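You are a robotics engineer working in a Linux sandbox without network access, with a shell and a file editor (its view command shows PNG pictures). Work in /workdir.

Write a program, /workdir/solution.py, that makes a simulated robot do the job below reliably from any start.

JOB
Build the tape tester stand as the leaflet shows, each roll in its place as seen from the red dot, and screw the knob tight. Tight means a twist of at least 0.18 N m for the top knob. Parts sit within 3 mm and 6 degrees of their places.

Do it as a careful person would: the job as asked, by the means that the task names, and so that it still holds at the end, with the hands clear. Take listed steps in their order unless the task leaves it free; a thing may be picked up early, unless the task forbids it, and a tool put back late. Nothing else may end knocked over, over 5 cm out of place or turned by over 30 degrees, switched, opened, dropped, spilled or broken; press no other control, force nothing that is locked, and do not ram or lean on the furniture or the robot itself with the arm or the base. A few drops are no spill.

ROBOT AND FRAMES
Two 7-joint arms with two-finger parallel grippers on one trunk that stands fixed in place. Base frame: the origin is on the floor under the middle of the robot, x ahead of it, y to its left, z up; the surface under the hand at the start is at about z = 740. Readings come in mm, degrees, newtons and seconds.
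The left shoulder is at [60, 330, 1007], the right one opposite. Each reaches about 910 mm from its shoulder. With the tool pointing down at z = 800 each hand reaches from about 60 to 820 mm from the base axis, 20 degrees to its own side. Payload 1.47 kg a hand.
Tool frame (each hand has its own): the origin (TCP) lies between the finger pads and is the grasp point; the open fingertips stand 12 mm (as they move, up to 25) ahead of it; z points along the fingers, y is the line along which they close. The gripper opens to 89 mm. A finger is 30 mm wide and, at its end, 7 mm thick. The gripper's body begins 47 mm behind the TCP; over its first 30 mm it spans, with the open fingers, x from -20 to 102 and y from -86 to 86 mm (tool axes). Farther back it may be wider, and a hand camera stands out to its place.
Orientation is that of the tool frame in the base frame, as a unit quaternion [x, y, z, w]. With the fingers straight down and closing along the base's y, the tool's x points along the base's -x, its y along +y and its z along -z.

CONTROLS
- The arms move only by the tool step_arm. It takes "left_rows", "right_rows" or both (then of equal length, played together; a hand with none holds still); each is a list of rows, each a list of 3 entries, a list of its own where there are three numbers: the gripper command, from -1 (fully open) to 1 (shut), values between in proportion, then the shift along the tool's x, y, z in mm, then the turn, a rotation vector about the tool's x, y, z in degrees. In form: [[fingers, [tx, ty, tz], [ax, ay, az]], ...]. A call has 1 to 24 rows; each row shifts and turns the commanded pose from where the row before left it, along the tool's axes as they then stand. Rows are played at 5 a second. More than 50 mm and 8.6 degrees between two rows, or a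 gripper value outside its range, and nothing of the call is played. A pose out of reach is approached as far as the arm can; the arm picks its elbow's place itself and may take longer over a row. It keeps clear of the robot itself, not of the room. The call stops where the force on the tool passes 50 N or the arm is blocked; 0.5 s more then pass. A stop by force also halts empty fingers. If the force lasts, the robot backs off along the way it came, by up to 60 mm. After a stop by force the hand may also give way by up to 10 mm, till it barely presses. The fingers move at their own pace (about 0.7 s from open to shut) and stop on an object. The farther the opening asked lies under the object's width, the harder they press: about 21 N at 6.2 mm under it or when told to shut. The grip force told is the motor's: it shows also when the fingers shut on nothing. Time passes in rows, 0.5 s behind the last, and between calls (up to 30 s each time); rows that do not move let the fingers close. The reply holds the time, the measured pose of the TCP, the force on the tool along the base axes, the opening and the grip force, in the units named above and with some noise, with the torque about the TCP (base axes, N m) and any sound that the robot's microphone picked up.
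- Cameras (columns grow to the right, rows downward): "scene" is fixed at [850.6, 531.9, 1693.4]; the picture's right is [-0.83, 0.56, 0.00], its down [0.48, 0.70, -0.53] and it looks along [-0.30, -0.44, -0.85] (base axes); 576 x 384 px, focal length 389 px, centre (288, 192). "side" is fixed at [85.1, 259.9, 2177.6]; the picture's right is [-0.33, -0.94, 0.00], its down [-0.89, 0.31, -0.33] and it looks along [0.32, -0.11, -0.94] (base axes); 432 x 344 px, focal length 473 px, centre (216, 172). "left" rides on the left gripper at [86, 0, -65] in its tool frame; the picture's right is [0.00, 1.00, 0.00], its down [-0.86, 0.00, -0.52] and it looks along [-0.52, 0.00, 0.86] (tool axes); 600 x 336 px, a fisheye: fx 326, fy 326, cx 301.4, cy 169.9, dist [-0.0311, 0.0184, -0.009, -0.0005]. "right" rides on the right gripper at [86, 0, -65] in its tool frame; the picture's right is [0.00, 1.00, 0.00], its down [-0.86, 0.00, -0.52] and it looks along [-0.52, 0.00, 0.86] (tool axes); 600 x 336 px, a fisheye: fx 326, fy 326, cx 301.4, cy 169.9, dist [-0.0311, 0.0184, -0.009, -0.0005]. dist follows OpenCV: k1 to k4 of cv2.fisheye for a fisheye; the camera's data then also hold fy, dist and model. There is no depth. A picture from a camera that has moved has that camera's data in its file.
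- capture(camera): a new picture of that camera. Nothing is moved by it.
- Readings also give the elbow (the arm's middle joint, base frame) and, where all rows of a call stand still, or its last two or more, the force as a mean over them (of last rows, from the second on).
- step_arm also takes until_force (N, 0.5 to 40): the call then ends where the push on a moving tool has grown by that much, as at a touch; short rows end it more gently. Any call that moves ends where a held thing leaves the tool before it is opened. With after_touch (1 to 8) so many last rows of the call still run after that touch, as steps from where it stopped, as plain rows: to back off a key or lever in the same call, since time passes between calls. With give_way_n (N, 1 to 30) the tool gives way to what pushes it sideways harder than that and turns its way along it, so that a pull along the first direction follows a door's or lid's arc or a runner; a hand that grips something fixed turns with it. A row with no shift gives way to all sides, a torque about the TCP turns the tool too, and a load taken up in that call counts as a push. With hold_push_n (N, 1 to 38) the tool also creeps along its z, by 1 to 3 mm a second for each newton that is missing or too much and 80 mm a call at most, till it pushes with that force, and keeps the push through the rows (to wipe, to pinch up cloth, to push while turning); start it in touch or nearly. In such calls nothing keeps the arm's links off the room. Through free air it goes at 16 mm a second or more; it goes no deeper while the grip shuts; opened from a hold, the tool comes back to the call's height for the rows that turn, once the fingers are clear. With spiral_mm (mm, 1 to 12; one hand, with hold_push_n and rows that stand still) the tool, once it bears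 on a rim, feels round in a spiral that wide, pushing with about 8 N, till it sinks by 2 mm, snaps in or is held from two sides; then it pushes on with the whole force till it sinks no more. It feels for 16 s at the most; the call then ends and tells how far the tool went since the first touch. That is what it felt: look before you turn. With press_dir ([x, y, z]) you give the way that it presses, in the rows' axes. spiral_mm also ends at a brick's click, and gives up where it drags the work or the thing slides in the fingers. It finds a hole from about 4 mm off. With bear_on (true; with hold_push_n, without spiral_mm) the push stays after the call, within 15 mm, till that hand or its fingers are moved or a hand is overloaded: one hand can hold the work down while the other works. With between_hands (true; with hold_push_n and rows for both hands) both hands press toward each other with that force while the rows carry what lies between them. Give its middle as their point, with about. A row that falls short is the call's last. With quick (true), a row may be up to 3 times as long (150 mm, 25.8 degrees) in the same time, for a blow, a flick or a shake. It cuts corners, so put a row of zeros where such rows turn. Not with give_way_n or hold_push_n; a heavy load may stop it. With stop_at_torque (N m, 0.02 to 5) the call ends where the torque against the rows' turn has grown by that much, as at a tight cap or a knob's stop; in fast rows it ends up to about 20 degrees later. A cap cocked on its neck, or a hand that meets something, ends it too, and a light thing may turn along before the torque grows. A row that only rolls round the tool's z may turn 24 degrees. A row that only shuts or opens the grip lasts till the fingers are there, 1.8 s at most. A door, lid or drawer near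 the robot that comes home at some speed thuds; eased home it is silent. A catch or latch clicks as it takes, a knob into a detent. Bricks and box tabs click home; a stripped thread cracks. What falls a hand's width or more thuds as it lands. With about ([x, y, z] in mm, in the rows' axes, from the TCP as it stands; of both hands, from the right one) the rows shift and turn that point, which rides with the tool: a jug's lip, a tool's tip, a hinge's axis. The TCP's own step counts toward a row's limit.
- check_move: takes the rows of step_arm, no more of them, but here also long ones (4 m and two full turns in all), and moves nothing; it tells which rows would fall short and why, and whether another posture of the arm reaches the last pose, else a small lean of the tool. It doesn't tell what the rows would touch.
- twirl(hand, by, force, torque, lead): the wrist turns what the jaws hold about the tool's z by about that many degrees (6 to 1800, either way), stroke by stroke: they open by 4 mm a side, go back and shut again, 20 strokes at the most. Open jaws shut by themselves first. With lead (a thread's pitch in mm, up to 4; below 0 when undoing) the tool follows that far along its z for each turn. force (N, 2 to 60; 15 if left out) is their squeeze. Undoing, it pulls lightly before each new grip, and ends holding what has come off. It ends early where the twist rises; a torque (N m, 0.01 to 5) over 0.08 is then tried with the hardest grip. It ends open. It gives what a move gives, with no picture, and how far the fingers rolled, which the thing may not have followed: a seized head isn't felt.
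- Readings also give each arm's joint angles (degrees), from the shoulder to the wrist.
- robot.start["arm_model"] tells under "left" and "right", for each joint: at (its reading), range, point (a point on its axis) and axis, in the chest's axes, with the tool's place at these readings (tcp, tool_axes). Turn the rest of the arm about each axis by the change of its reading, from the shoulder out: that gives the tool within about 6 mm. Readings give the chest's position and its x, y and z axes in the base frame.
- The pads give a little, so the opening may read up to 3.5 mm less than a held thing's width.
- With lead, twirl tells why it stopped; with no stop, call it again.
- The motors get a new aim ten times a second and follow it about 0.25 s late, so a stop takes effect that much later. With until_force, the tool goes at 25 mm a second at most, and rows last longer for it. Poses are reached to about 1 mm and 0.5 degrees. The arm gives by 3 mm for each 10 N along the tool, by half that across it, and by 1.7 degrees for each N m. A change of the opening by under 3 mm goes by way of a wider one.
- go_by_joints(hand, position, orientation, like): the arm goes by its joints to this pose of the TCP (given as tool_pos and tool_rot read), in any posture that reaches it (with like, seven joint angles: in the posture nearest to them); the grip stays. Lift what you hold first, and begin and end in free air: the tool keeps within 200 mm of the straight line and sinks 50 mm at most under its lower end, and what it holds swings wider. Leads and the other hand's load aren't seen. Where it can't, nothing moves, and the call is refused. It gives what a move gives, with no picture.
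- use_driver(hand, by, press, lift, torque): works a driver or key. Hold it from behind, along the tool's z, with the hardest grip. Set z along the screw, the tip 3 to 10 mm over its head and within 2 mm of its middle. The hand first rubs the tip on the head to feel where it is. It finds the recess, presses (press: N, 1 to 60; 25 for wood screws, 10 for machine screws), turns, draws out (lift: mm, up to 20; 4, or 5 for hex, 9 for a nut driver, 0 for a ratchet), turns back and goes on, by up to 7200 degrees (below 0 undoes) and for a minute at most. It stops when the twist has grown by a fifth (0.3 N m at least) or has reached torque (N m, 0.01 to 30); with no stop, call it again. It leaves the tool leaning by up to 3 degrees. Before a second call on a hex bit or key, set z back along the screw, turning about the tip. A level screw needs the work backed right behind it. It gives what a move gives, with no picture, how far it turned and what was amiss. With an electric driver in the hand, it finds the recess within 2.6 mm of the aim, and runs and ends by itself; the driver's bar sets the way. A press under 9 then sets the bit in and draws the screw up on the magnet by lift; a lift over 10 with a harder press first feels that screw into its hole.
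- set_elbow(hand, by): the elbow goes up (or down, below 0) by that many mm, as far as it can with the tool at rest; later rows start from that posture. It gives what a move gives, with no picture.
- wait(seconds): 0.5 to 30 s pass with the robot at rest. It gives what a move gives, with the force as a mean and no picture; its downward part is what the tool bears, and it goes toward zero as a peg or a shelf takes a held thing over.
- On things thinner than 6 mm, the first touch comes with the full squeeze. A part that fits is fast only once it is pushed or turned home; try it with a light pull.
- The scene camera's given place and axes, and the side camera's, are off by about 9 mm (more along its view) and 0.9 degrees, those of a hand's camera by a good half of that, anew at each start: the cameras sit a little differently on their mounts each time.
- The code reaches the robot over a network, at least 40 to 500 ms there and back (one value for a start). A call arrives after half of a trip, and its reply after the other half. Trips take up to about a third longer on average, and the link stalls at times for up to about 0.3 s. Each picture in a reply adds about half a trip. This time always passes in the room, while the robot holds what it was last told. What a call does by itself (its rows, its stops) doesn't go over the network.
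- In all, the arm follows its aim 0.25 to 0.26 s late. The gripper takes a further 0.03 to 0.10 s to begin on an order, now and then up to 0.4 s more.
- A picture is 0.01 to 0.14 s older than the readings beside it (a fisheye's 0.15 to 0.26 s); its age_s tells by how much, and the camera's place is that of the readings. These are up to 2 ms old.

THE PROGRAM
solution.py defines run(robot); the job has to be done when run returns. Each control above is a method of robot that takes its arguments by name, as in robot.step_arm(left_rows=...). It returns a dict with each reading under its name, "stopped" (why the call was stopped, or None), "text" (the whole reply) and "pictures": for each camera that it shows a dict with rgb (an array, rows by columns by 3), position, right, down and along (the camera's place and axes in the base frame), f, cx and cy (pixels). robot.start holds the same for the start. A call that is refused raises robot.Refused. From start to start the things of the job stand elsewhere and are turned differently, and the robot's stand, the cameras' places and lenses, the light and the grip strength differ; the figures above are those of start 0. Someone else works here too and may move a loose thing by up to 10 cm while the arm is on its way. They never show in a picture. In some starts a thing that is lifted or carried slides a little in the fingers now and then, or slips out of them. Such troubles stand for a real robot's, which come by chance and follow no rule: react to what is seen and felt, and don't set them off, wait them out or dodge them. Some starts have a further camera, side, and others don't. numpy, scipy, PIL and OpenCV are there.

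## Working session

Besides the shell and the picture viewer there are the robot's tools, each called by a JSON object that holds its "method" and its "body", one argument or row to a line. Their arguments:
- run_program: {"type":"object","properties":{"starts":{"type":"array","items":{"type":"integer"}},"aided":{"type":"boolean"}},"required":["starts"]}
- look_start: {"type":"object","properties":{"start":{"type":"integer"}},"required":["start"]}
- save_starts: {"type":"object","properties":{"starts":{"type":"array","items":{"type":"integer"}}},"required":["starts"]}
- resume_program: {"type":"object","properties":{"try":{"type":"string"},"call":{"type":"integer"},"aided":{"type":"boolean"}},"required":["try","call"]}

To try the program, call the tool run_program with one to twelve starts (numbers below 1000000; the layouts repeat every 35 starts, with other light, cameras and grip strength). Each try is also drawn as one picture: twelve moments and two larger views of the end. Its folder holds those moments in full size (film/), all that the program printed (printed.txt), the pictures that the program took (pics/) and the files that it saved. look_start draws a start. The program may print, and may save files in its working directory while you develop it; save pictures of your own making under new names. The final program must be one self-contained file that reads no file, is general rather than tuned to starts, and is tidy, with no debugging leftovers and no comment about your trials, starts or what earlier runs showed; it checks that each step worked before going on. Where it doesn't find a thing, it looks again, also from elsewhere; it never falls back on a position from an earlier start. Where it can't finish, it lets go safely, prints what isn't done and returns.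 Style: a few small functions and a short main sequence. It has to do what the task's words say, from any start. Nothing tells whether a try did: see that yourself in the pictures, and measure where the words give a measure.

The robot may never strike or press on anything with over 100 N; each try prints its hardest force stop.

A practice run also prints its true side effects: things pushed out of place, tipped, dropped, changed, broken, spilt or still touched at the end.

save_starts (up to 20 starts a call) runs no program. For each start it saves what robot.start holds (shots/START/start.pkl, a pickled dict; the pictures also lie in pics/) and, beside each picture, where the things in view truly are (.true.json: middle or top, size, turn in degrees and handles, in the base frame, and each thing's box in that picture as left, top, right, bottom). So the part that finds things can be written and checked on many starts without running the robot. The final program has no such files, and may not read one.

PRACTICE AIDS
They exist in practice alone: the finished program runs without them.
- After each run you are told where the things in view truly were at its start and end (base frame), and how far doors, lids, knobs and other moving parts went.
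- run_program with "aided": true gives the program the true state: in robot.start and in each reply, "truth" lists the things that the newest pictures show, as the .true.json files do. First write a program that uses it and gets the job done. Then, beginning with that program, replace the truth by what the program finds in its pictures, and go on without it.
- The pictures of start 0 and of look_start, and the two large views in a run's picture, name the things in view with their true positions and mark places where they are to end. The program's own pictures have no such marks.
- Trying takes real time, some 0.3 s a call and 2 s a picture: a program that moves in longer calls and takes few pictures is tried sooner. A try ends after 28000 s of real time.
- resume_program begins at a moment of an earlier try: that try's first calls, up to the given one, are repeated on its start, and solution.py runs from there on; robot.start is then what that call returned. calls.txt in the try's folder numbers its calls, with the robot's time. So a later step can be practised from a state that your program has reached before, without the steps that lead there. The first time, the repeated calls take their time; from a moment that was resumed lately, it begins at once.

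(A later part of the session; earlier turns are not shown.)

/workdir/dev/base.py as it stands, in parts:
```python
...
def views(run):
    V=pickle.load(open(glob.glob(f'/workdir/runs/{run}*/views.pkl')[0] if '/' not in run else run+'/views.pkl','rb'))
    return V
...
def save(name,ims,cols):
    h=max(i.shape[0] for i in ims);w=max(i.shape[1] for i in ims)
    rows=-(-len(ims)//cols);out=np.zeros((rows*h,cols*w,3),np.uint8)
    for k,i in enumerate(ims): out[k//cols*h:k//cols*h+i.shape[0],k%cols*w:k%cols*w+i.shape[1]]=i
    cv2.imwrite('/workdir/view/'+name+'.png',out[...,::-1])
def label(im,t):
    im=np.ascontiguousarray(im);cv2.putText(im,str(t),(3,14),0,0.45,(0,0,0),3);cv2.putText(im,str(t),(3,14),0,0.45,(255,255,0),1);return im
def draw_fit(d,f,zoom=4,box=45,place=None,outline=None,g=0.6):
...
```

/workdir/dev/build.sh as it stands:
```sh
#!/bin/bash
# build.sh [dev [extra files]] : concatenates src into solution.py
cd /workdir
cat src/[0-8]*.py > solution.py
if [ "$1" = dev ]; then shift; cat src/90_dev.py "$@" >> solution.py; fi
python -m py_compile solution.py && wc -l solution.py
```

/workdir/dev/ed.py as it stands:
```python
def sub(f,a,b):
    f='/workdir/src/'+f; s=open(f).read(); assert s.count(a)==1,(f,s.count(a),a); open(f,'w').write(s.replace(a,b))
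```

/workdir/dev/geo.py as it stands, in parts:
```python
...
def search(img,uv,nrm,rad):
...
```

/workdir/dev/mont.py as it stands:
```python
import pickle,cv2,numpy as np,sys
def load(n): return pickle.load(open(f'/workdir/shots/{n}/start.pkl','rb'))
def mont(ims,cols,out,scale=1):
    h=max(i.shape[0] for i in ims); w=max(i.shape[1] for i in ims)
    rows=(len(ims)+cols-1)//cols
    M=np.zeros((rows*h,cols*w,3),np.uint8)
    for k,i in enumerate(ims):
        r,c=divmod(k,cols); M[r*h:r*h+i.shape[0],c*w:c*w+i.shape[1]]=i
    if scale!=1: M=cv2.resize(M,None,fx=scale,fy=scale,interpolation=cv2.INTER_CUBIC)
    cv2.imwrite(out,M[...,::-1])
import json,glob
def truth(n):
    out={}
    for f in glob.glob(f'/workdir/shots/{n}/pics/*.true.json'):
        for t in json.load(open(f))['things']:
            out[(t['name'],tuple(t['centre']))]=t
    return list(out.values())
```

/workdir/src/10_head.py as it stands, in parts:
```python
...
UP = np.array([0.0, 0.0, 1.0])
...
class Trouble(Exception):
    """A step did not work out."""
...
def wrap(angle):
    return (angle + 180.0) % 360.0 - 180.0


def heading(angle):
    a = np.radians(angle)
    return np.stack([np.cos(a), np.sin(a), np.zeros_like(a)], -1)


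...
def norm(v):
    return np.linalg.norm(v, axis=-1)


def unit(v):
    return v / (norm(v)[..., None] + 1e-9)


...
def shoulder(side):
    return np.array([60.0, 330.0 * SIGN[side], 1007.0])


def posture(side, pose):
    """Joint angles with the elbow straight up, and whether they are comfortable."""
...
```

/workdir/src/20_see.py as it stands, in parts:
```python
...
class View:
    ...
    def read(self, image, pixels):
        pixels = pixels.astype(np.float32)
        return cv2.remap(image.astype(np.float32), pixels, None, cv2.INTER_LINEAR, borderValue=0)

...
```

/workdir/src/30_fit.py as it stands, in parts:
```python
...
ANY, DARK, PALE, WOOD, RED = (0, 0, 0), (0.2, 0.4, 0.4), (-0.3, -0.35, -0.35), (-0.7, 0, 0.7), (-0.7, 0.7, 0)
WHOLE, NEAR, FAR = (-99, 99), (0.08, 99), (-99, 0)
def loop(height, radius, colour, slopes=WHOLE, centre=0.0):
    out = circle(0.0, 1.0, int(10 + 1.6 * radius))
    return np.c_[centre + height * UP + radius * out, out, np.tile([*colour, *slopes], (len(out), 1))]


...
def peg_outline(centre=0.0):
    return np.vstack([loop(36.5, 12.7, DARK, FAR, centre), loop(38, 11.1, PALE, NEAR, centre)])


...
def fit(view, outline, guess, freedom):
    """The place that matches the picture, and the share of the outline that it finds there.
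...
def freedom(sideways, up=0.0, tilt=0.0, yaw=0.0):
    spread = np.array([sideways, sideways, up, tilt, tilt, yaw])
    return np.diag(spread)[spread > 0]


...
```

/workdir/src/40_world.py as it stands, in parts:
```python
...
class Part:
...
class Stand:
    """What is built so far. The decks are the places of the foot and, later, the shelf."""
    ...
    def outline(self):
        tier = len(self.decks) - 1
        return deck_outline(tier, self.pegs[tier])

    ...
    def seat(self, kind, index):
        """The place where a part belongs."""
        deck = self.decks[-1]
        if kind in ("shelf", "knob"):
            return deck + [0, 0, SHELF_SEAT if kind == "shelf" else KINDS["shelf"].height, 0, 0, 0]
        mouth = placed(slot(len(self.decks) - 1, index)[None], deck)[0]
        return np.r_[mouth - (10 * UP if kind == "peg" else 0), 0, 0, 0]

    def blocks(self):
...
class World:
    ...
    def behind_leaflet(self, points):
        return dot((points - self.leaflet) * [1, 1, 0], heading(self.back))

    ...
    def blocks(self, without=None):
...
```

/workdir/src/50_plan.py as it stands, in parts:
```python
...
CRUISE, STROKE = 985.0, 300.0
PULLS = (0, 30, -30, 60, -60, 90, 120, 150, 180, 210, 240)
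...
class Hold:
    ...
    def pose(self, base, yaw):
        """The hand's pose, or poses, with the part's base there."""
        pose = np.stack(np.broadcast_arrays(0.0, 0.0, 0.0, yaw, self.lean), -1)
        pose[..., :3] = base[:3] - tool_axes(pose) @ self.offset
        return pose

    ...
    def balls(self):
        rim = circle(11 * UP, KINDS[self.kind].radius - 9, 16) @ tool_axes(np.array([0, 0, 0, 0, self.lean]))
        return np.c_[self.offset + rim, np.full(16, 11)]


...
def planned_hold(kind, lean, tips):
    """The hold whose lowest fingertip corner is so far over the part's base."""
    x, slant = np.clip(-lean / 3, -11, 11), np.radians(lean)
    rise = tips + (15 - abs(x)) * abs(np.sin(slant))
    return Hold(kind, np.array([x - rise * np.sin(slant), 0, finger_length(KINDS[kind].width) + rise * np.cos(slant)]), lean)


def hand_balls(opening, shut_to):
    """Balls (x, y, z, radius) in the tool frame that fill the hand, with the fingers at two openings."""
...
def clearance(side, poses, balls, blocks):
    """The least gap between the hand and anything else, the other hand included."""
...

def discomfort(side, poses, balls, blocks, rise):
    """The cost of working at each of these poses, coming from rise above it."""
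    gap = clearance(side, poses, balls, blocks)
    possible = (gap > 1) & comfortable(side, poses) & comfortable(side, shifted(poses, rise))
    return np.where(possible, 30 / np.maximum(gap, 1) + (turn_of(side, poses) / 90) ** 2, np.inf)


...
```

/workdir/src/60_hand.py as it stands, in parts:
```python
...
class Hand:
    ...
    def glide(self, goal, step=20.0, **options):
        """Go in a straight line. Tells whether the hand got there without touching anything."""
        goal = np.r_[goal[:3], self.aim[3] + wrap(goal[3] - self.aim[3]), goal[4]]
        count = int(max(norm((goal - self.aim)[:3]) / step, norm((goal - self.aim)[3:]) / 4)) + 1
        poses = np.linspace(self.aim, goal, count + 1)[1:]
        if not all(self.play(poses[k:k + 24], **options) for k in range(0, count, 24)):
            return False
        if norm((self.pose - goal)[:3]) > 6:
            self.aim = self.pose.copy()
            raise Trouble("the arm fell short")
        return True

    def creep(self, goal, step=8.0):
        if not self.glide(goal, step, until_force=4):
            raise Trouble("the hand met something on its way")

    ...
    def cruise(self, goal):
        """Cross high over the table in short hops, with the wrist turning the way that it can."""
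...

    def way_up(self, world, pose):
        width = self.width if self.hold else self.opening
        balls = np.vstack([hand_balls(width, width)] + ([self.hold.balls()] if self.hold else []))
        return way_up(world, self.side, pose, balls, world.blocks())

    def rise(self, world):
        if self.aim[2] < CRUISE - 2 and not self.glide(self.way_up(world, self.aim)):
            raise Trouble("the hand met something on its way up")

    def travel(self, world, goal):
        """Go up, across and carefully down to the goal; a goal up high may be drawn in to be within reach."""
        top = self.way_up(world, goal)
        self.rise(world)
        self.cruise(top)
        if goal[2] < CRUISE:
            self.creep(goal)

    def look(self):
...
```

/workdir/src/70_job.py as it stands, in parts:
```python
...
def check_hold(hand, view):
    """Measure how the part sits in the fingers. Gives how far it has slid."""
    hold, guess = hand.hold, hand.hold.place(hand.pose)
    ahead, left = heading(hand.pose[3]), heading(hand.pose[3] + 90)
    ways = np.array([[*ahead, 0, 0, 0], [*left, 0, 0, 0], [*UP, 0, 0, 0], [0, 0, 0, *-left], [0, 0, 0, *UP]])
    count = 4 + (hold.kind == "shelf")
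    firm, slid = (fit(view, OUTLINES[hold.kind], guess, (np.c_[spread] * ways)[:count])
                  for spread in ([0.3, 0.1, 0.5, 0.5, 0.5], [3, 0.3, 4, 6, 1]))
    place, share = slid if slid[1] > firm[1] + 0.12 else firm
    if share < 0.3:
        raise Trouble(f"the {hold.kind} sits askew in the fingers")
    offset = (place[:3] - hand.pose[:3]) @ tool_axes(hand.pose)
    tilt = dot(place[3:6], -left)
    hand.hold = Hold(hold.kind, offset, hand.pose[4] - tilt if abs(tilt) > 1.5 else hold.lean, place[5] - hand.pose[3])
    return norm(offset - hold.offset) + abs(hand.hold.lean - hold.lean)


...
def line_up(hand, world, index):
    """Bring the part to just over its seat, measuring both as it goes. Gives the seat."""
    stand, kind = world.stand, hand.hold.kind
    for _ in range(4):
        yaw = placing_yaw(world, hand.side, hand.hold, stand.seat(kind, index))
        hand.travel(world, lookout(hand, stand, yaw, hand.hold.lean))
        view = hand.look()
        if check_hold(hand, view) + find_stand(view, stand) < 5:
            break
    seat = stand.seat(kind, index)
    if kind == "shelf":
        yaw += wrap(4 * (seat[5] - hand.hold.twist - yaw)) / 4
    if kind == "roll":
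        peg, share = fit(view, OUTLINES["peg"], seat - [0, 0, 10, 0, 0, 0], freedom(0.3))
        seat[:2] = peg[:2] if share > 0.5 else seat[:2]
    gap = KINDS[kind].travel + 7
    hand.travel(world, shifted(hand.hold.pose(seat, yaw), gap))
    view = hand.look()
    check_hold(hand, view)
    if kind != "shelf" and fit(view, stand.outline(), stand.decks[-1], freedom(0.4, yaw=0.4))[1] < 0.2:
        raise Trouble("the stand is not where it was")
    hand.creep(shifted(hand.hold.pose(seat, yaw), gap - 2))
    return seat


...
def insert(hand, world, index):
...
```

```bash
cd /workdir && sed -n '170,262p' runs/019_start5/log.txt | grep -v " wait " | cut -c1-185
```

```text
#149 268.8 l step {'until_force': 4} at [878.8 317.9 785.1 -29.8  35. ] e [-0.3 -0.4  0. ] w 43.7/0.0 F [0.3, -0.3, -0.4]  
   fit v30 sight [883.6 315.3 740.    0.    0.   32.2] d [-0.09 -0.39  0.    0.    0.    0.  ] q 0.69
#152 271.8 l step  at [879.  318.7 784.8 -30.2  35. ] e [-0.1  0.4 -0.3] w 25.8/25.6 F [0.2, 0.0, -0.6]  
#153 273.5 l step  at [878.6 318.  830.3 -30.2  34.9] e [-0.5 -0.3  0.2] w 25.8/26.3 F [0.6, -0.1, -0.5]  
#154 276.1 l step  at [788.3 319.3 984.5 -30.2  34.9] e [-0.8 -0.3 -0.5] w 25.8/25.8 F [0.1, -0.1, -0.1]  
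#155 277.9 l go_b  at [685.4 246.3 985.3 -83.7  35.1] e [-0. -0.  0.] w 25.8/25.4 F [-0.6, -0.6, -0.1]  
#156 279.4 l go_b  at [ 581.8  172.4  984.6 -140.2   34.9] e [-0. -0. -0.] w 25.8/25.9 F [0.0, 0.1, -0.7]  
   fit v31 check_hold [ 577.7  169.   940.8   -0.1    0.2 -437.9] d [-0.05  0.19  0.42 -0.14  0.16  0.  ] q 0.85
   fit v31 check_hold [ 575.6  167.3  942.8   -2.3    2.8 -437.9] d [-2.18 -1.47  2.42 -2.33  2.78  0.  ] q 0.85
   fit v31 find_stand [508.2 109.4 740.    0.    0.   23.9] d [ 0.72 -0.41  0.    0.    0.    0.  ] q 0.99
#159 282.1 l go_b  at [ 560.    94.5  984.1 -140.    35.1] e [-0. -0. -0.] w 25.8/26.2 F [-0.4, 0.1, -0.2]  
#160 289.6 l step {'until_force': 4} at [ 560.1   94.1  816.  -140.1   34.9] e [ 0.1 -0.4  0.6] w 25.8/25.8 F [0.1, 0.2, 0.6]  
   fit v32 check_hold [ 555.7   90.7  771.7   -0.2    0.3 -437.8] d [-0.02  0.04 -0.12 -0.23  0.27  0.  ] q 0.81
   fit v32 check_hold [ 552.    87.5  774.8   -4.4    5.3 -437.8] d [-3.78 -3.16  2.94 -4.4   5.26  0.  ] q 0.96
SLID 12.669890932775905 Hold(kind='peg', offset=array([-15.17,   0.18,  39.96]), lean=np.float64(28.066752709767968), twist=np.float64(-297.76244354248047))
   fit v32 line_up [508.6 110.1 740.    0.    0.   23.8] d [ 0.36  0.73  0.    0.    0.   -0.09] q 0.72
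#163 292.4 l step {'until_force': 4} at [ 560.4   94.2  812.9 -139.9   28.1] e [ 0.5 -0.2  1.5] w 25.8/26.2 F [0.5, 0.2, -0.1]  
#164 294.0 l step {'until_force': 6} at [ 560.4   94.1  809.4 -140.    28.2] e [ 0.5 -0.3 17. ] w 25.8/25.5 F [-0.6, 1.3, 1.1] TOUCH 
#165 295.3 l step {'until_force': 6} at [ 560.4   94.2  809.4 -140.    28.1] e [ 0.   0.1 17. ] w 25.8/25.9 F [-0.7, -0.9, 0.0] TOUCH 
#166 301.0 l step {'hold_push_n': 8, 'spiral_mm': 2.5} at [ 557.    92.6  800.2 -139.9   28.8] e [-3.4 -1.6 -9.2] w 25.8/25.5 F [0.0, -0.3, 1.5] stopped in row 3 (left hand): it sank an
#167 302.4 l step {'until_force': 6} at [ 557.2   92.8  800.  -139.9   28.8] e [0.2 0.2 7.6] w 25.8/26.4 F [-1.0, 1.1, -0.4] TOUCH 
#168 303.8 l step {'until_force': 6} at [ 557.3   92.6  800.  -139.9   28.7] e [ 0.1 -0.2  7.6] w 25.8/25.2 F [0.5, -0.1, 0.9] TOUCH 
#169 305.5 l step  at [ 556.9   92.5  818.3 -139.9   28.3] e [-0.1  0.2 -0.1] w 25.8/25.6 F [-0.6, 0.0, -0.9]  
#170 308.0 l step  at [ 556.4   92.2  984.  -139.9   28.2] e [-0.6 -0.1 -1. ] w 25.8/25.7 F [0.5, 0.1, -1.5]  
#171 309.1 l go_b  at [ 552.7  162.1  985.4 -130.1   28.1] e [-0.  0.  0.] w 25.8/25.4 F [1.2, 0.9, 1.2]  
   fit v33 check_hold [ 549.1  157.7  943.4   -0.5    0.5 -427.9] d [ 0.15  0.25  0.18 -0.54  0.46  0.  ] q 0.89
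   fit v33 check_hold [ 549.3  158.2  942.9   -0.2    0.1 -427.9] d [ 0.43  0.71 -0.33 -0.17  0.14  0.  ] q 0.89
   fit v33 find_stand [508.3 109.5 740.    0.    0.   23.9] d [ 0.09  0.13  0.    0.    0.   -0.04] q 0.99
#174 311.8 l go_b  at [ 559.8   95.5  985.5 -130.    28.3] e [ 0. -0.  0.] w 25.8/25.9 F [0.5, 0.5, 0.0]  
#175 319.3 l step {'until_force': 4} at [ 559.5   95.4  813.4 -130.1   28.2] e [0.3 0.4 0.2] w 25.8/25.8 F [0.8, -0.1, 0.3]  
   fit v34 check_hold [ 556.    91.6  771.2   -0.6    0.5 -427.9] d [ 0.01  0.08 -0.31 -0.6   0.51  0.  ] q 0.89
   fit v34 check_hold [ 555.3   90.9  771.5   -1.6    1.3 -427.9] d [-0.63 -0.59 -0.03 -1.56  1.32  0.  ] q 0.89
   fit v34 line_up [508.3 110.1 740.    0.    0.   23.8] d [-0.05  0.57  0.    0.    0.   -0.07] q 0.72
#178 321.9 l step {'until_force': 4} at [ 559.3   95.4  811.5 -130.3   28.2] e [ 0.1  0.5 -0. ] w 25.8/26.3 F [0.6, -0.1, 0.0]  
#179 323.5 l step {'until_force': 6} at [ 559.7   95.6  808.8 -130.1   28.2] e [ 0.5  0.7 16.3] w 25.8/25.9 F [0.1, -0.5, 0.2] TOUCH 
#180 324.8 l step {'until_force': 6} at [ 559.8   95.6  808.8 -130.3   28.2] e [ 0.1  0.  16.3] w 25.8/25.7 F [-0.1, 0.0, 0.0] TOUCH 
#181 332.1 l step {'hold_push_n': 8, 'spiral_mm': 2.5} at [ 564.   103.8  808.6 -129.9   28. ] e [ 4.2  8.2 -0.2] w 25.8/25.9 F [-1.0, 0.8, 8.0]  ['the left tool went since the first to
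#182 333.5 l step {'until_force': 6} at [ 563.   103.8  808.4 -129.9   28. ] e [-1.   0.  15.9] w 25.8/26.2 F [-0.5, -0.1, 0.2] TOUCH 
#183 334.9 l step {'until_force': 6} at [ 562.8  103.7  808.4 -129.8   28. ] e [-0.2 -0.1 15.9] w 25.8/26.2 F [0.5, -0.4, 0.1] TOUCH 
#184 336.2 l step  at [ 561.9  103.4  818.9 -129.9   27.9] e [-0.9 -0.3  0.4] w 25.8/25.7 F [-0.6, 0.0, -0.9]  
#185 338.7 l step  at [ 561.9  103.7  984.6 -129.8   28. ] e [-0.9 -0.  -0.4] w 25.8/25.6 F [0.3, -1.2, -0.3]  
#186 339.7 l go_b  at [ 552.3  161.3  985.  -130.2   28.1] e [-0.  0.  0.] w 25.8/25.5 F [0.4, 0.1, 1.6]  
   fit v35 check_hold [ 549.3  158.2  942.2   -1.2    1.  -427.9] d [ 0.1   0.1  -0.06 -1.24  1.05  0.  ] q 0.96
   fit v35 check_hold [ 548.8  157.6  942.5   -2.1    1.8 -427.9] d [-0.41 -0.49  0.21 -2.08  1.76  0.  ] q 0.96
   fit v35 find_stand [508.4 110.6 740.    0.    0.   24.4] d [0.11 1.09 0.   0.   0.   0.47] q 1.00
#189 342.4 l go_b  at [ 559.4   95.6  985.3 -129.9   26.6] e [ 0. -0.  0.] w 25.8/25.9 F [0.3, 0.5, 0.4]  
#190 349.9 l step {'until_force': 4} at [ 558.7   95.2  813.2 -129.9   26.6] e [ 0.1 -0.2 -0.5] w 25.8/25.5 F [0.5, 0.1, 0.4]  
   fit v36 check_hold [ 556.2   92.5  770.8   -0.2    0.1 -427.7] d [-0.02 -0.05 -0.25 -0.17  0.14  0.  ] q 1.00
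   fit v36 check_hold [ 555.4   91.6  771.3   -1.3    1.1 -427.7] d [-0.8  -0.93  0.28 -1.31  1.1   0.  ] q 1.00
   fit v36 line_up [508.1 111.3 740.    0.    0.   24.4] d [-0.32  0.69  0.    0.    0.   -0.01] q 0.72
#193 352.4 l step {'until_force': 4} at [ 558.7   95.2  811.4 -129.9   26.6] e [ 0.1 -0.3 -0.5] w 25.8/25.7 F [0.1, -1.2, -0.6]  
#194 354.3 l step {'until_force': 6} at [ 558.1   95.1  806.4 -129.9   26.5] e [-0.5 -0.4 13.5] w 25.8/26.1 F [-0.8, 0.2, 0.2] TOUCH 
#195 356.4 l step {'until_force': 6} at [ 558.1   95.1  798.7 -130.    26.8] e [0.  0.  5.8] w 25.8/26.5 F [0.6, -0.9, 1.0] TOUCH 
#196 357.4 l step  at [ 558.7   95.9  798.5 -130.    26.8] e [ 0.6  0.8 -0.2] w 35.4/0.1 F [-0.3, -0.2, 0.5]  
#197 359.1 l step  at [ 558.7   95.8  833.2 -130.    26.8] e [ 0.6  0.7 -0.5] w 35.4/0.1 F [-0.2, -0.8, 0.4]  
   fit v37 seat_part [556.4  93.4 753.8   0.    0.    0. ] d [ 1.07  1.3  -0.17  0.    0.    0.  ] q 1.00
STEP yellow 0 round 0 call 199
#200 363.6 l step  at [ 558.8   95.4  984.3 -130.    26.6] e [ 0.7  0.3 -0.7] w 35.4/0.1 F [0.1, -0.2, -0.3]  
#201 365.4 l go_b  at [ 453.1  348.9 1042.9  -71.2   13.3] e [-0.  0.  0.] w 35.4/0.1 F [0.1, -0.3, -0.1]  
#202 367.1 l go_b  at [ 349.4  600.5 1100.4    0.     0.2] e [-0.  0.  0.] w 35.4/0.1 F [0.1, -1.1, 0.9]  
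#203 369.1 r step  at [ 380.4 -330.2 1149.8    0.3    0.1] e [ 0.4 -0.2 -0.2] w 60.8/0.1 F [0.5, 0.4, 0.6]  
#204 371.5 r go_b  at [ 432.7 -301.7  984.5  -60.    11.9] e [ 0.  0. -0.] w 60.8/0.1 F [0.5, -0.6, -0.2]  
#205 378.7 r step {'until_force': 4} at [ 431.9 -301.5  822.   -60.    12.1] e [-0.3  0.2  0.7] w 60.8/0.1 F [-0.2, -0.9, -0.2]  
   fit v38 sight [ 432.9 -303.5  740.     0.     0.     6.3] d [ 0.17 -0.94  0.    0.    0.    0.  ] q 0.98
#208 381.1 r step {'until_force': 4} at [ 432.8 -303.1  816.7  -60.    12.1] e [ 0.4 -0.5  0.4] w 60.8/0.0 F [0.1, -0.2, -0.3]  
#209 383.6 r step {'until_force': 4} at [ 433.  -302.5  777.4  -60.    12.1] e [0.6 0.1 1.1] w 60.8/0.1 F [0.8, 0.1, 0.3]  
   fit v39 sight [ 433.3 -303.6  740.     0.     0.     6.3] d [ 0.38 -0.09  0.    0.    0.    0.  ] q 0.83
#212 386.9 r step  at [ 432.8 -302.5  777.2  -60.    12.1] e [0.4 0.1 0.9] w 42.7/25.9 F [-1.0, -0.4, -0.2]  
#213 388.5 r step  at [ 431.8 -303.1  823.   -60.    12.1] e [-0.6 -0.5  1.7] w 42.7/25.1 F [0.3, 0.6, 0.1]  
#214 391.1 r step  at [ 432.7 -303.3  986.7  -60.    12.1] e [ 0.3 -0.7  1.7] w 42.7/25.8 F [0.3, 0.6, -0.1]  
#215 392.7 r go_b  at [470.  -93.  984.8 -64.4  12. ] e [ 0.  0. -0.] w 42.7/25.8 F [-0.2, -0.5, -0.1]  
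#216 394.8 r go_b  at [507.2 116.2 985.2 -80.   12.1] e [0. 0. 0.] w 42.7/25.9 F [0.0, 0.3, 0.7]  
   fit v40 check_hold [ 507.1  114.9  947.4   -0.5   -0.1 -373.6] d [-0.3   0.07 -0.39 -0.48 -0.08  0.  ] q 0.73
   fit v40 check_hold [ 507.   114.9  947.3   -0.5   -0.1 -373.6] d [-0.4   0.11 -0.49 -0.47 -0.08  0.  ] q 0.75
   fit v40 find_stand [508.2 110.6 740.    0.    0.   24.9] d [-0.19  0.01  0.    0.    0.    0.57] q 0.88
   fit v40 line_up [525.7 158.5 754.    0.    0.    0. ] d [-0.    0.18  0.    0.    0.    0.  ] q 0.70
#219 397.6 r go_b  at [484.6 116.4 985.  -80.   12.2] e [-0.  0.  0.] w 42.7/26.3 F [0.6, 0.0, -0.3]  
#220 401.2 r step {'until_force': 4} at [500.3 132.  929.7 -80.   12.2] e [-25.5 -27.5  93.1] w 42.7/25.5 F [0.2, -0.2, -0.4] TOUCH 
TROUBLE the hand met something on its way
STEP yellow 0 round 1 call 220
#221 402.7 r step  at [499.7 131.1 984.8 -80.   12.2] e [-0.6 -0.9 -0.2] w 42.7/26.1 F [-0.1, 0.5, -0.4]  
#222 404.8 r go_b  at [430.2 165.7 985.3 -10.2  12.2] e [-0.  0.  0.] w 42.7/26.2 F [-0.4, -0.2, 0.6]  
```

```bash
cd /workdir && cat > dev/st_hold.py <<'EOF'
exec(open('/workdir/dev/base.py').read())
for run in sys.argv[1:]:
  for dd in sorted(glob.glob(f'/workdir/runs/{run}*')):
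    V=views(dd); out=[]
    for i,d in enumerate(V):
        F=[f for f in d['fits'] if f['who']=='check_hold']
        if len(F)<2: continue
        a=heading(d['pose'][3]); l=heading(d['pose'][3]+90)
        def s(f):
            e=f['place']-f['guess']; return f"{e[:3]@a:.1f},{e[2]:.1f},{e[3:6]@-l:.0f} q{f['share']:.2f}"
        if F[1]['share']>F[0]['share']+0.07 or F[0]['share']<0.6 or norm((F[0]['place']-F[0]['guess'])[:3])>1.2:
            out.append(f"v{i} {d['hold']['kind']} L{d['hold']['lean']:.0f} [{s(F[0])} | {s(F[1])}]")
    print(dd[-10:],'\n  '.join(out))
EOF
python dev/st_hold.py 019
```

```text
019_start2 v28 peg L25 [0.1,-1.4,0 q1.00 | 0.8,-1.2,1 q1.00]
  v37 peg L25 [0.1,0.8,-0 q0.93 | 1.4,2.1,1 q1.00]
019_start3 v22 peg L25 [0.0,-0.2,0 q0.85 | 1.7,-0.1,3 q0.96]
019_start4 v56 roll L35 [-0.1,-0.6,0 q0.88 | -0.5,-1.0,-1 q0.96]
  v72 peg L25 [0.1,-0.1,0 q0.93 | 2.0,1.0,2 q1.00]
  v81 peg L25 [0.0,-0.1,0 q0.89 | 3.3,2.1,4 q0.96]
  v82 peg L25 [0.0,-0.2,0 q0.78 | 3.5,1.2,5 q0.85]
  v102 roll L35 [-0.1,-0.1,-0 q0.80 | -0.9,-0.8,-2 q0.87]
019_start5 v32 peg L35 [-0.0,-0.1,0 q0.81 | 4.9,2.9,7 q0.96]
  v74 peg L25 [0.0,0.5,-0 q0.75 | 0.8,1.4,0 q0.82]
  v89 peg L12 [-0.0,0.2,-0 q0.79 | -3.6,-1.0,-5 q0.86]
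```

```bash
cd /workdir && cat > /tmp/v1.py <<'EOF'
exec(open('/workdir/dev/base.py').read())
ims=[]
o=np.vstack([peg_outline(),loop(1.5,13,PALE,NEAR)])
for run,idx in (('019_start5',(31,32,74,89)),('019_start4',(72,81,82)),('019_start2',(28,37,38,42)),('019_start3',(22,))):
    V=views('/workdir/runs/'+run)
    for i in idx:
        d=V[i]; f=[f for f in d['fits'] if f['who']=='check_hold'][0]
        ims.append(label(draw_fit(d,f,3,52,place=f['guess'],outline=o),f"{run[4:]} v{i} L{d['hold']['lean']:.0f}"))
save('a',ims,4)
EOF
python /tmp/v1.py
```

```text
(no output)
```

View /workdir/view/a.png

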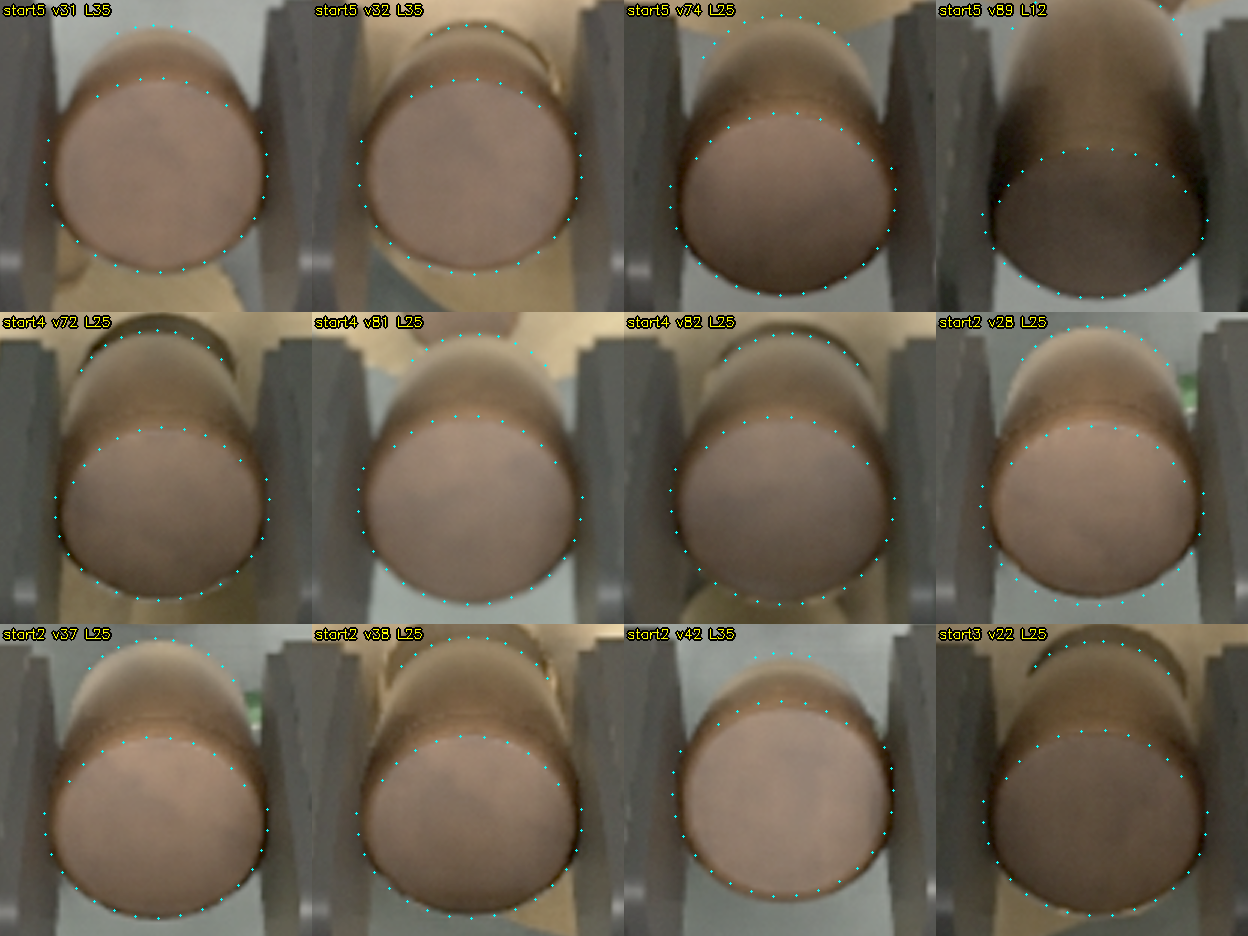

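```bash
cd /workdir && cat > dev/st_ins.py <<'EOF'
import re,glob,sys,numpy as np
np.set_printoptions(suppress=True,precision=1,linewidth=200)
def arr(s): return np.array([float(x) for x in s.split()])
for run in sys.argv[1:]:
  for f in sorted(glob.glob(f'/workdir/runs/{run}*/log.txt')):
    L=open(f).read().split('STEP ')[1:]; print(f)
    for blk in L:
        name=blk.split(' round')[0]; ls=blk.split('\n')
        k=[i for i,l in enumerate(ls) if "'until_force': 6" in l]
        if not k: continue
        near=[l for l in ls[:k[0]] if ' line_up ' in l]
        pre=ls[k[0]-1]; 
        g=lambda l:(arr(re.search(r'at \[(.*?)\]',l)[1]),arr(re.search(r' e \[(.*?)\]',l)[1]))
        p0,e0=g(pre); p1,e1=g(ls[k[0]]); pl,_=g(ls[k[-1]])
        aim=(p0[:3]-e0)[:2]
        d=arr(re.search(r' d \[(.*?)\]',near[-1])[1])[:2] if near else np.zeros(2)
        print(f"  {name:9s} n{len(k)} L{p0[4]:.0f} y{p0[3]:.0f} near{d} epre{e0[:2]} e1{e1[:2]} final-aim{pl[:2]-aim}", 'SPIRAL' if 'spiral' in blk else '')
EOF
python dev/st_ins.py 019_start2 019_start4 019_start5
```

```text
/workdir/runs/019_start2/log.txt
  peg 0     n1 L25 y10 near[ 0.6 -0.7] epre[0.5 0.5] e1[ 0.4 -0. ] final-aim[0.4 0. ] 
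  peg 1     n1 L25 y80 near[ 0.7 -0.3] epre[-0.1  1.5] e1[0.4 0.2] final-aim[0.4 0.2] 
  peg 2     n3 L25 y-80 near[-0.2 -0.9] epre[-0.8  0.8] e1[0.1 1. ] final-aim[-2.7  1.4] SPIRAL
  peg 3     n1 L35 y20 near[ 0.5 -0. ] epre[0.4 0.8] e1[ 0.7 -0.2] final-aim[ 0.7 -0.2] 
  yellow 0  n1 L25 y80 near[0.2 0.4] epre[0.2 0.3] e1[1.  1.1] final-aim[1.  1.1] 
  green 1   n1 L25 y100 near[0.1 0.3] epre[0.3 0.2] e1[-0.4  0.8] final-aim[-0.4  0.8] 
  blue 2    n1 L25 y-100 near[-0.2 -0.7] epre[ 0.4 -0.4] e1[ 1.6 -0.3] final-aim[ 1.6 -0.3] 
  red 3     n1 L25 y-80 near[ 0.1 -0.6] epre[ 0.3 -0.4] e1[ 0.3 -1.1] final-aim[ 0.3 -1.1] 
  shelf 0   n2 L12 y-19 near[0. 0.] epre[ 0.1 -0.1] e1[ 0.1 -0.5] final-aim[ 0.9 -0.5] 
  peg 0     n1 L25 y30 near[0.3 0. ] epre[0.5 0.7] e1[ 0.3 -0.4] final-aim[ 0.3 -0.4] 
  peg 1     n1 L25 y-30 near[-0.1 -0.2] epre[0.4 0.1] e1[-0.  -0.4] final-aim[ 0.  -0.4] 
  peg 2     n1 L35 y50 near[ 0.4 -0.1] epre[-0.5 -0.5] e1[ 0.9 -0.3] final-aim[ 0.9 -0.3] 
  peg 3     n1 L35 y-60 near[ 0.1 -0.6] epre[ 0.1 -0.3] e1[ 1.2 -0.5] final-aim[ 1.2 -0.5] 
  orange 0  n1 L25 y30 near[0.3 0. ] epre[-0.4 -0.5] e1[ 0.5 -0.2] final-aim[ 0.5 -0.2] 
  teal 1    n1 L25 y-30 near[ 0.4 -0.3] epre[ 0.4 -0.5] e1[ 0.5 -0.2] final-aim[ 0.5 -0.2] 
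  purple 2  n1 L25 y50 near[ 0.1 -0.1] epre[-0.1  0. ] e1[0.7 1.1] final-aim[0.7 1.1] 
  pink 3    n1 L25 y130 near[-0.1 -0.2] epre[-0.7  0.6] e1[-0.4  1.1] final-aim[-0.4  1.1] 
/workdir/runs/019_start4/log.txt
  peg 0     n1 L25 y-110 near[1.1 0.7] epre[-0.6  0.6] e1[0.4 0.5] final-aim[0.4 0.5] 
  peg 1     n3 L12 y-50 near[-0.2  0.9] epre[ 0.5 -0.5] e1[ 0.6 -0.2] final-aim[-0.5  0.8] SPIRAL
  peg 2     n3 L12 y-30 near[-0.4  0.5] epre[ 0.4 -0.3] e1[0.1 0.2] final-aim[-0.4  1.1] SPIRAL
  peg 3     n1 L25 y60 near[-0.1 -0.6] epre[0.3 0.4] e1[0.2 0.4] final-aim[0.2 0.4] 
  yellow 0  n1 L43 y-130 near[0.5 0.2] epre[-0.2 -0.1] e1[ 0.5 -0.2] final-aim[ 0.5 -0.2] 
  green 1   n1 L25 y-40 near[0.1 0.2] epre[-0.6  0.8] e1[-0.1 -0.3] final-aim[-0.1 -0.3] 
  blue 2    n1 L25 y-20 near[-0.3  0.3] epre[-0.1  0.1] e1[-0.   0.7] final-aim[0.  0.7] 
  red 3     n1 L35 y70 near[-0.3 -0.4] epre[-1.  -0.6] e1[0.1 0.8] final-aim[0.1 0.8] 
  shelf 0   n2 L25 y2 near[0. 0.] epre[-0.5 -0.2] e1[0.8 0.4] final-aim[0.9 0.3] 
  peg 0     n1 L25 y10 near[-0.1 -0.4] epre[0.5 0.7] e1[0.3 0. ] final-aim[0.3 0. ] 
  peg 1     n1 L25 y90 near[ 0.6 -0.4] epre[-0.4 -0.2] e1[ 0.1 -0.1] final-aim[ 0.1 -0.1] 
  peg 2     n1 L25 y0 near[-0.2  0.1] epre[-0.6  0.9] e1[ 0.3 -0.7] final-aim[ 0.3 -0.7] 
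  peg 3     n1 L25 y-70 near[-0.2  0.3] epre[ 0.4 -1.4] e1[-0.1 -0.3] final-aim[-0.1 -0.3] 
  orange 0  n1 L25 y10 near[-0.2 -0.2] epre[-0.2  0.3] e1[ 1.5 -0.2] final-aim[ 1.5 -0.2] 
  teal 1    n1 L25 y110 near[ 0.7 -0.2] epre[-0.4 -0.3] e1[0.7 0.9] final-aim[0.7 0.9] 
  purple 2  n1 L12 y40 near[0.1 0.2] epre[ 0.9 -0.2] e1[0.4 0.8] final-aim[0.4 0.8] 
  pink 3    n1 L35 y100 near[ 0.3 -0.2] epre[0.1 0.1] e1[ 0.7 -0. ] final-aim[0.7 0. ] 
/workdir/runs/019_start5/log.txt
  peg 0     n1 L25 y-70 near[-0.5  0.4] epre[-1.1  0.4] e1[-0.4  0.5] final-aim[-0.4  0.5] 
  peg 1     n1 L25 y20 near[-0.2 -0.8] epre[ 0.2 -0.3] e1[ 0.4 -0.6] final-aim[ 0.4 -0.6] 
  peg 2     n1 L25 y30 near[ 0.3 -1. ] epre[ 0.  -0.1] e1[ 0.8 -0.7] final-aim[ 0.8 -0.7] 
  peg 3     n10 L28 y-140 near[0.4 0.7] epre[ 0.5 -0.2] e1[ 0.5 -0.3] final-aim[-1.8  0.7] SPIRAL
  yellow 0  n1 L25 y-70 near[-0.7  0.4] epre[ 0.3 -0.4] e1[ 0.3 -0.9] final-aim[ 0.3 -0.9] 
  green 1   n1 L25 y20 near[-0.1 -0.9] epre[0. 0.] e1[ 0.9 -0.1] final-aim[ 0.9 -0.1] 
  blue 2    n1 L35 y80 near[0.6 0.1] epre[0.6 1.5] e1[0.2 1.5] final-aim[0.2 1.5] 
  red 3     n1 L25 y120 near[0.2 0.3] epre[-0.1 -0.3] e1[ 0.8 -0.2] final-aim[ 0.8 -0.2] 
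  shelf 0   n2 L43 y87 near[0. 0.] epre[0.2 0.1] e1[0.4 0.4] final-aim[0.1 0.1] 
  peg 0     n1 L25 y50 near[ 0.2 -0.1] epre[ 0.1 -0.1] e1[0.8 0.5] final-aim[0.8 0.5] 
  peg 1     n1 L25 y-10 near[ 0.2 -0.5] epre[0.8 0.2] e1[0.8 0.1] final-aim[0.8 0.1] 
  peg 2     n1 L25 y-100 near[0.4 0.1] epre[-0.1  0.2] e1[ 0.9 -0.2] final-aim[ 0.9 -0.2] 
  peg 3     n1 L12 y-30 near[-0.1  0.5] epre[ 0.3 -0.1] e1[ 0.7 -0.3] final-aim[ 0.7 -0.3] 
  orange 0  n1 L25 y50 near[-0.6  0. ] epre[0.  0.1] e1[0.8 0.7] final-aim[0.8 0.7] 
  teal 1    n1 L25 y0 near[ 0.  -0.2] epre[-1.  -0.2] e1[0.1 0.4] final-aim[0.1 0.4] 
  purple 2  n1 L25 y70 near[0.2 0.1] epre[0.  0.7] e1[0.9 0.7] final-aim[0.9 0.7] 
  pink 3    n1 L25 y-20 near[ 0.1 -0.1] epre[ 0.3 -0.1] e1[0.8 0.3] final-aim[0.8 0.3] 
```

```bash
cd /workdir && cat > /tmp/e5.py <<'EOF'
import sys; sys.path.insert(0,'/workdir/dev')
from ed import sub
s=open('/workdir/src/50_plan.py').read()
a=s.index('def way_up'); b=s.index('def discomfort')
s=s[:a]+'''def way_up(world, side, pose, balls):
    """A free way to cruising height in front of the leaflet: straight up to a bend, then slanting to its top."""
    inward, height = unit((shoulder(side) - pose[:3]) * [1, 1, 0]), max(CRUISE - pose[2], 0)
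    pulls, bends = np.array(list(product(PULLS, (0, 4, 8)))).T
    steps = np.arange(13)[:, None]
    ways = np.tile(pose, (13, len(pulls), 1))
    ways[..., :3] += (pulls * np.maximum(steps - bends, 0) / (12 - bends))[..., None] * inward + steps[..., None] * height / 12 * UP
    possible = (world.behind_leaflet(ways[-1, :, :3]) < 0) & posture(side, ways[1:])[1].all(0)
    best = np.argmax(np.minimum(clearance(side, ways[1:], balls, world.blocks()).min(0), 0) + 100 * possible)
    return ways[bends[best], best], ways[-1, best]


'''+s[b:]
open('/workdir/src/50_plan.py','w').write(s)
sub('60_hand.py','''        return way_up(world, self.side, pose, balls, world.blocks())

    def rise(self, world):
        if self.aim[2] < CRUISE - 2 and not self.glide(self.way_up(world, self.aim)):
            raise Trouble("the hand met something on its way up")
''','''        return way_up(world, self.side, pose, balls)

    def rise(self, world):
        if self.aim[2] < CRUISE - 2 and not all(map(self.glide, self.way_up(world, self.aim))):
            raise Trouble("the hand met something on its way up")
''')
sub('60_hand.py','''        top = self.way_up(world, goal)
        self.rise(world)
        self.cruise(top)
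        if goal[2] < CRUISE:
            self.creep(goal)
''','''        bend, top = self.way_up(world, goal)
        self.rise(world)
        self.cruise(top)
        if goal[2] < CRUISE:
            self.creep(bend)
            self.creep(goal)
''')
sub('60_hand.py','''        count = int(max(norm((goal - self.aim)[:3]) / step, norm((goal - self.aim)[3:]) / 4)) + 1
''','''        count = int(max(norm((goal - self.aim)[:3]) / step, norm((goal - self.aim)[3:]) / 4) + 0.99)
''')
sub('70_job.py','''slid if slid[1] > firm[1] + 0.12 else firm''','''slid if firm[1] < min(0.6, slid[1] - 0.15) else firm''')
sub('70_job.py','''    seat = stand.seat(kind, index)
    if kind == "shelf":
        yaw += wrap(4 * (seat[5] - hand.hold.twist - yaw)) / 4
    if kind == "roll":''','''    seat = stand.seat(kind, index)
    if kind == "shelf":
        yaw += wrap(4 * (seat[5] - hand.hold.twist - yaw)) / 4
    if kind == "roll":''')
sub('70_job.py','''    if kind != "shelf" and fit(view, stand.outline(), stand.decks[-1], freedom(0.4, yaw=0.4))[1] < 0.2:
        raise Trouble("the stand is not where it was")
''','''    if kind != "shelf":
        deck, share = fit(view, stand.outline(), stand.decks[-1], freedom(0.4, yaw=0.4))
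        if share < 0.2:
            raise Trouble("the stand is not where it was")
        seat[:2] += (deck - stand.decks[-1])[:2]
''')
EOF
python /tmp/e5.py; dev/build.sh dev; python - <<'EOF'
exec(open('/workdir/dev/base.py').read())
st=pickle.load(open('/workdir/runs/019_start5/states.pkl','rb'));S=pickle.loads(st[199])
w=World(**S['world'],stand=Stand(**S['stand']),loose=[Part(**p) for p in S['loose']])
h=planned_hold('roll',12.,5); g=np.array([525.8,159.5,836.6,-80,12.2])
t=time.time();print(way_up(w,'right',g,np.vstack([hand_balls(43,43),h.balls()])),time.time()-t)
print(way_up(w,'left',np.array([879,318,830,-30,35.]),hand_balls(43,43)))
print(way_up(w,'left',np.array([500,318,985,-30,35.]),hand_balls(43,43)))
EOF
```

```text
1225 solution.py
(array([525.8, 159.5, 836.6, -80. ,  12.2]), array([484.44, 116.03, 985.  , -80.  ,  12.2 ])) 0.1300501823425293
(array([879., 318., 830., -30.,  35.]), array([789.01, 319.32, 985.  , -30.  ,  35.  ]))
(array([500., 318., 985., -30.,  35.]), array([500., 318., 985., -30.,  35.]))
```

```bash
cd /workdir && python - <<'EOF'
import sys; sys.path.insert(0,'/workdir/dev')
from ed import sub
sub('50_plan.py','''    best = np.argmax(np.minimum(clearance(side, ways[1:], balls, world.blocks()).min(0), 0) + 100 * possible)
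''','''    tightness = np.maximum(10 - clearance(side, ways[1:], balls, world.blocks()), 0) ** 2
    best = np.argmin(tightness.mean(0) + abs(pulls) / 4 + 1e4 * ~possible)
''')
exec(open('/workdir/dev/base.py').read())
st=pickle.load(open('/workdir/runs/019_start5/states.pkl','rb'));S=pickle.loads(st[199])
w=World(**S['world'],stand=Stand(**S['stand']),loose=[Part(**p) for p in S['loose']])
h=planned_hold('roll',12.,5); g=np.array([525.8,159.5,836.6,-80,12.2])
t=time.time();print(way_up(w,'right',g,np.vstack([hand_balls(43,43),h.balls()])),time.time()-t)
print(way_up(w,'left',np.array([879,318,830,-30,35.]),hand_balls(43,43)))
print(way_up(w,'left',np.array([500,318,985,-30,35.]),hand_balls(43,43)))
EOF
dev/build.sh dev
```

```text
(array([525.8, 159.5, 836.6, -80. ,  12.2]), array([484.44, 116.03, 985.  , -80.  ,  12.2 ])) 0.1345367431640625
(array([879., 318., 830., -30.,  35.]), array([789.01, 319.32, 985.  , -30.  ,  35.  ]))
(array([500., 318., 985., -30.,  35.]), array([500., 318., 985., -30.,  35.]))
1226 solution.py
```

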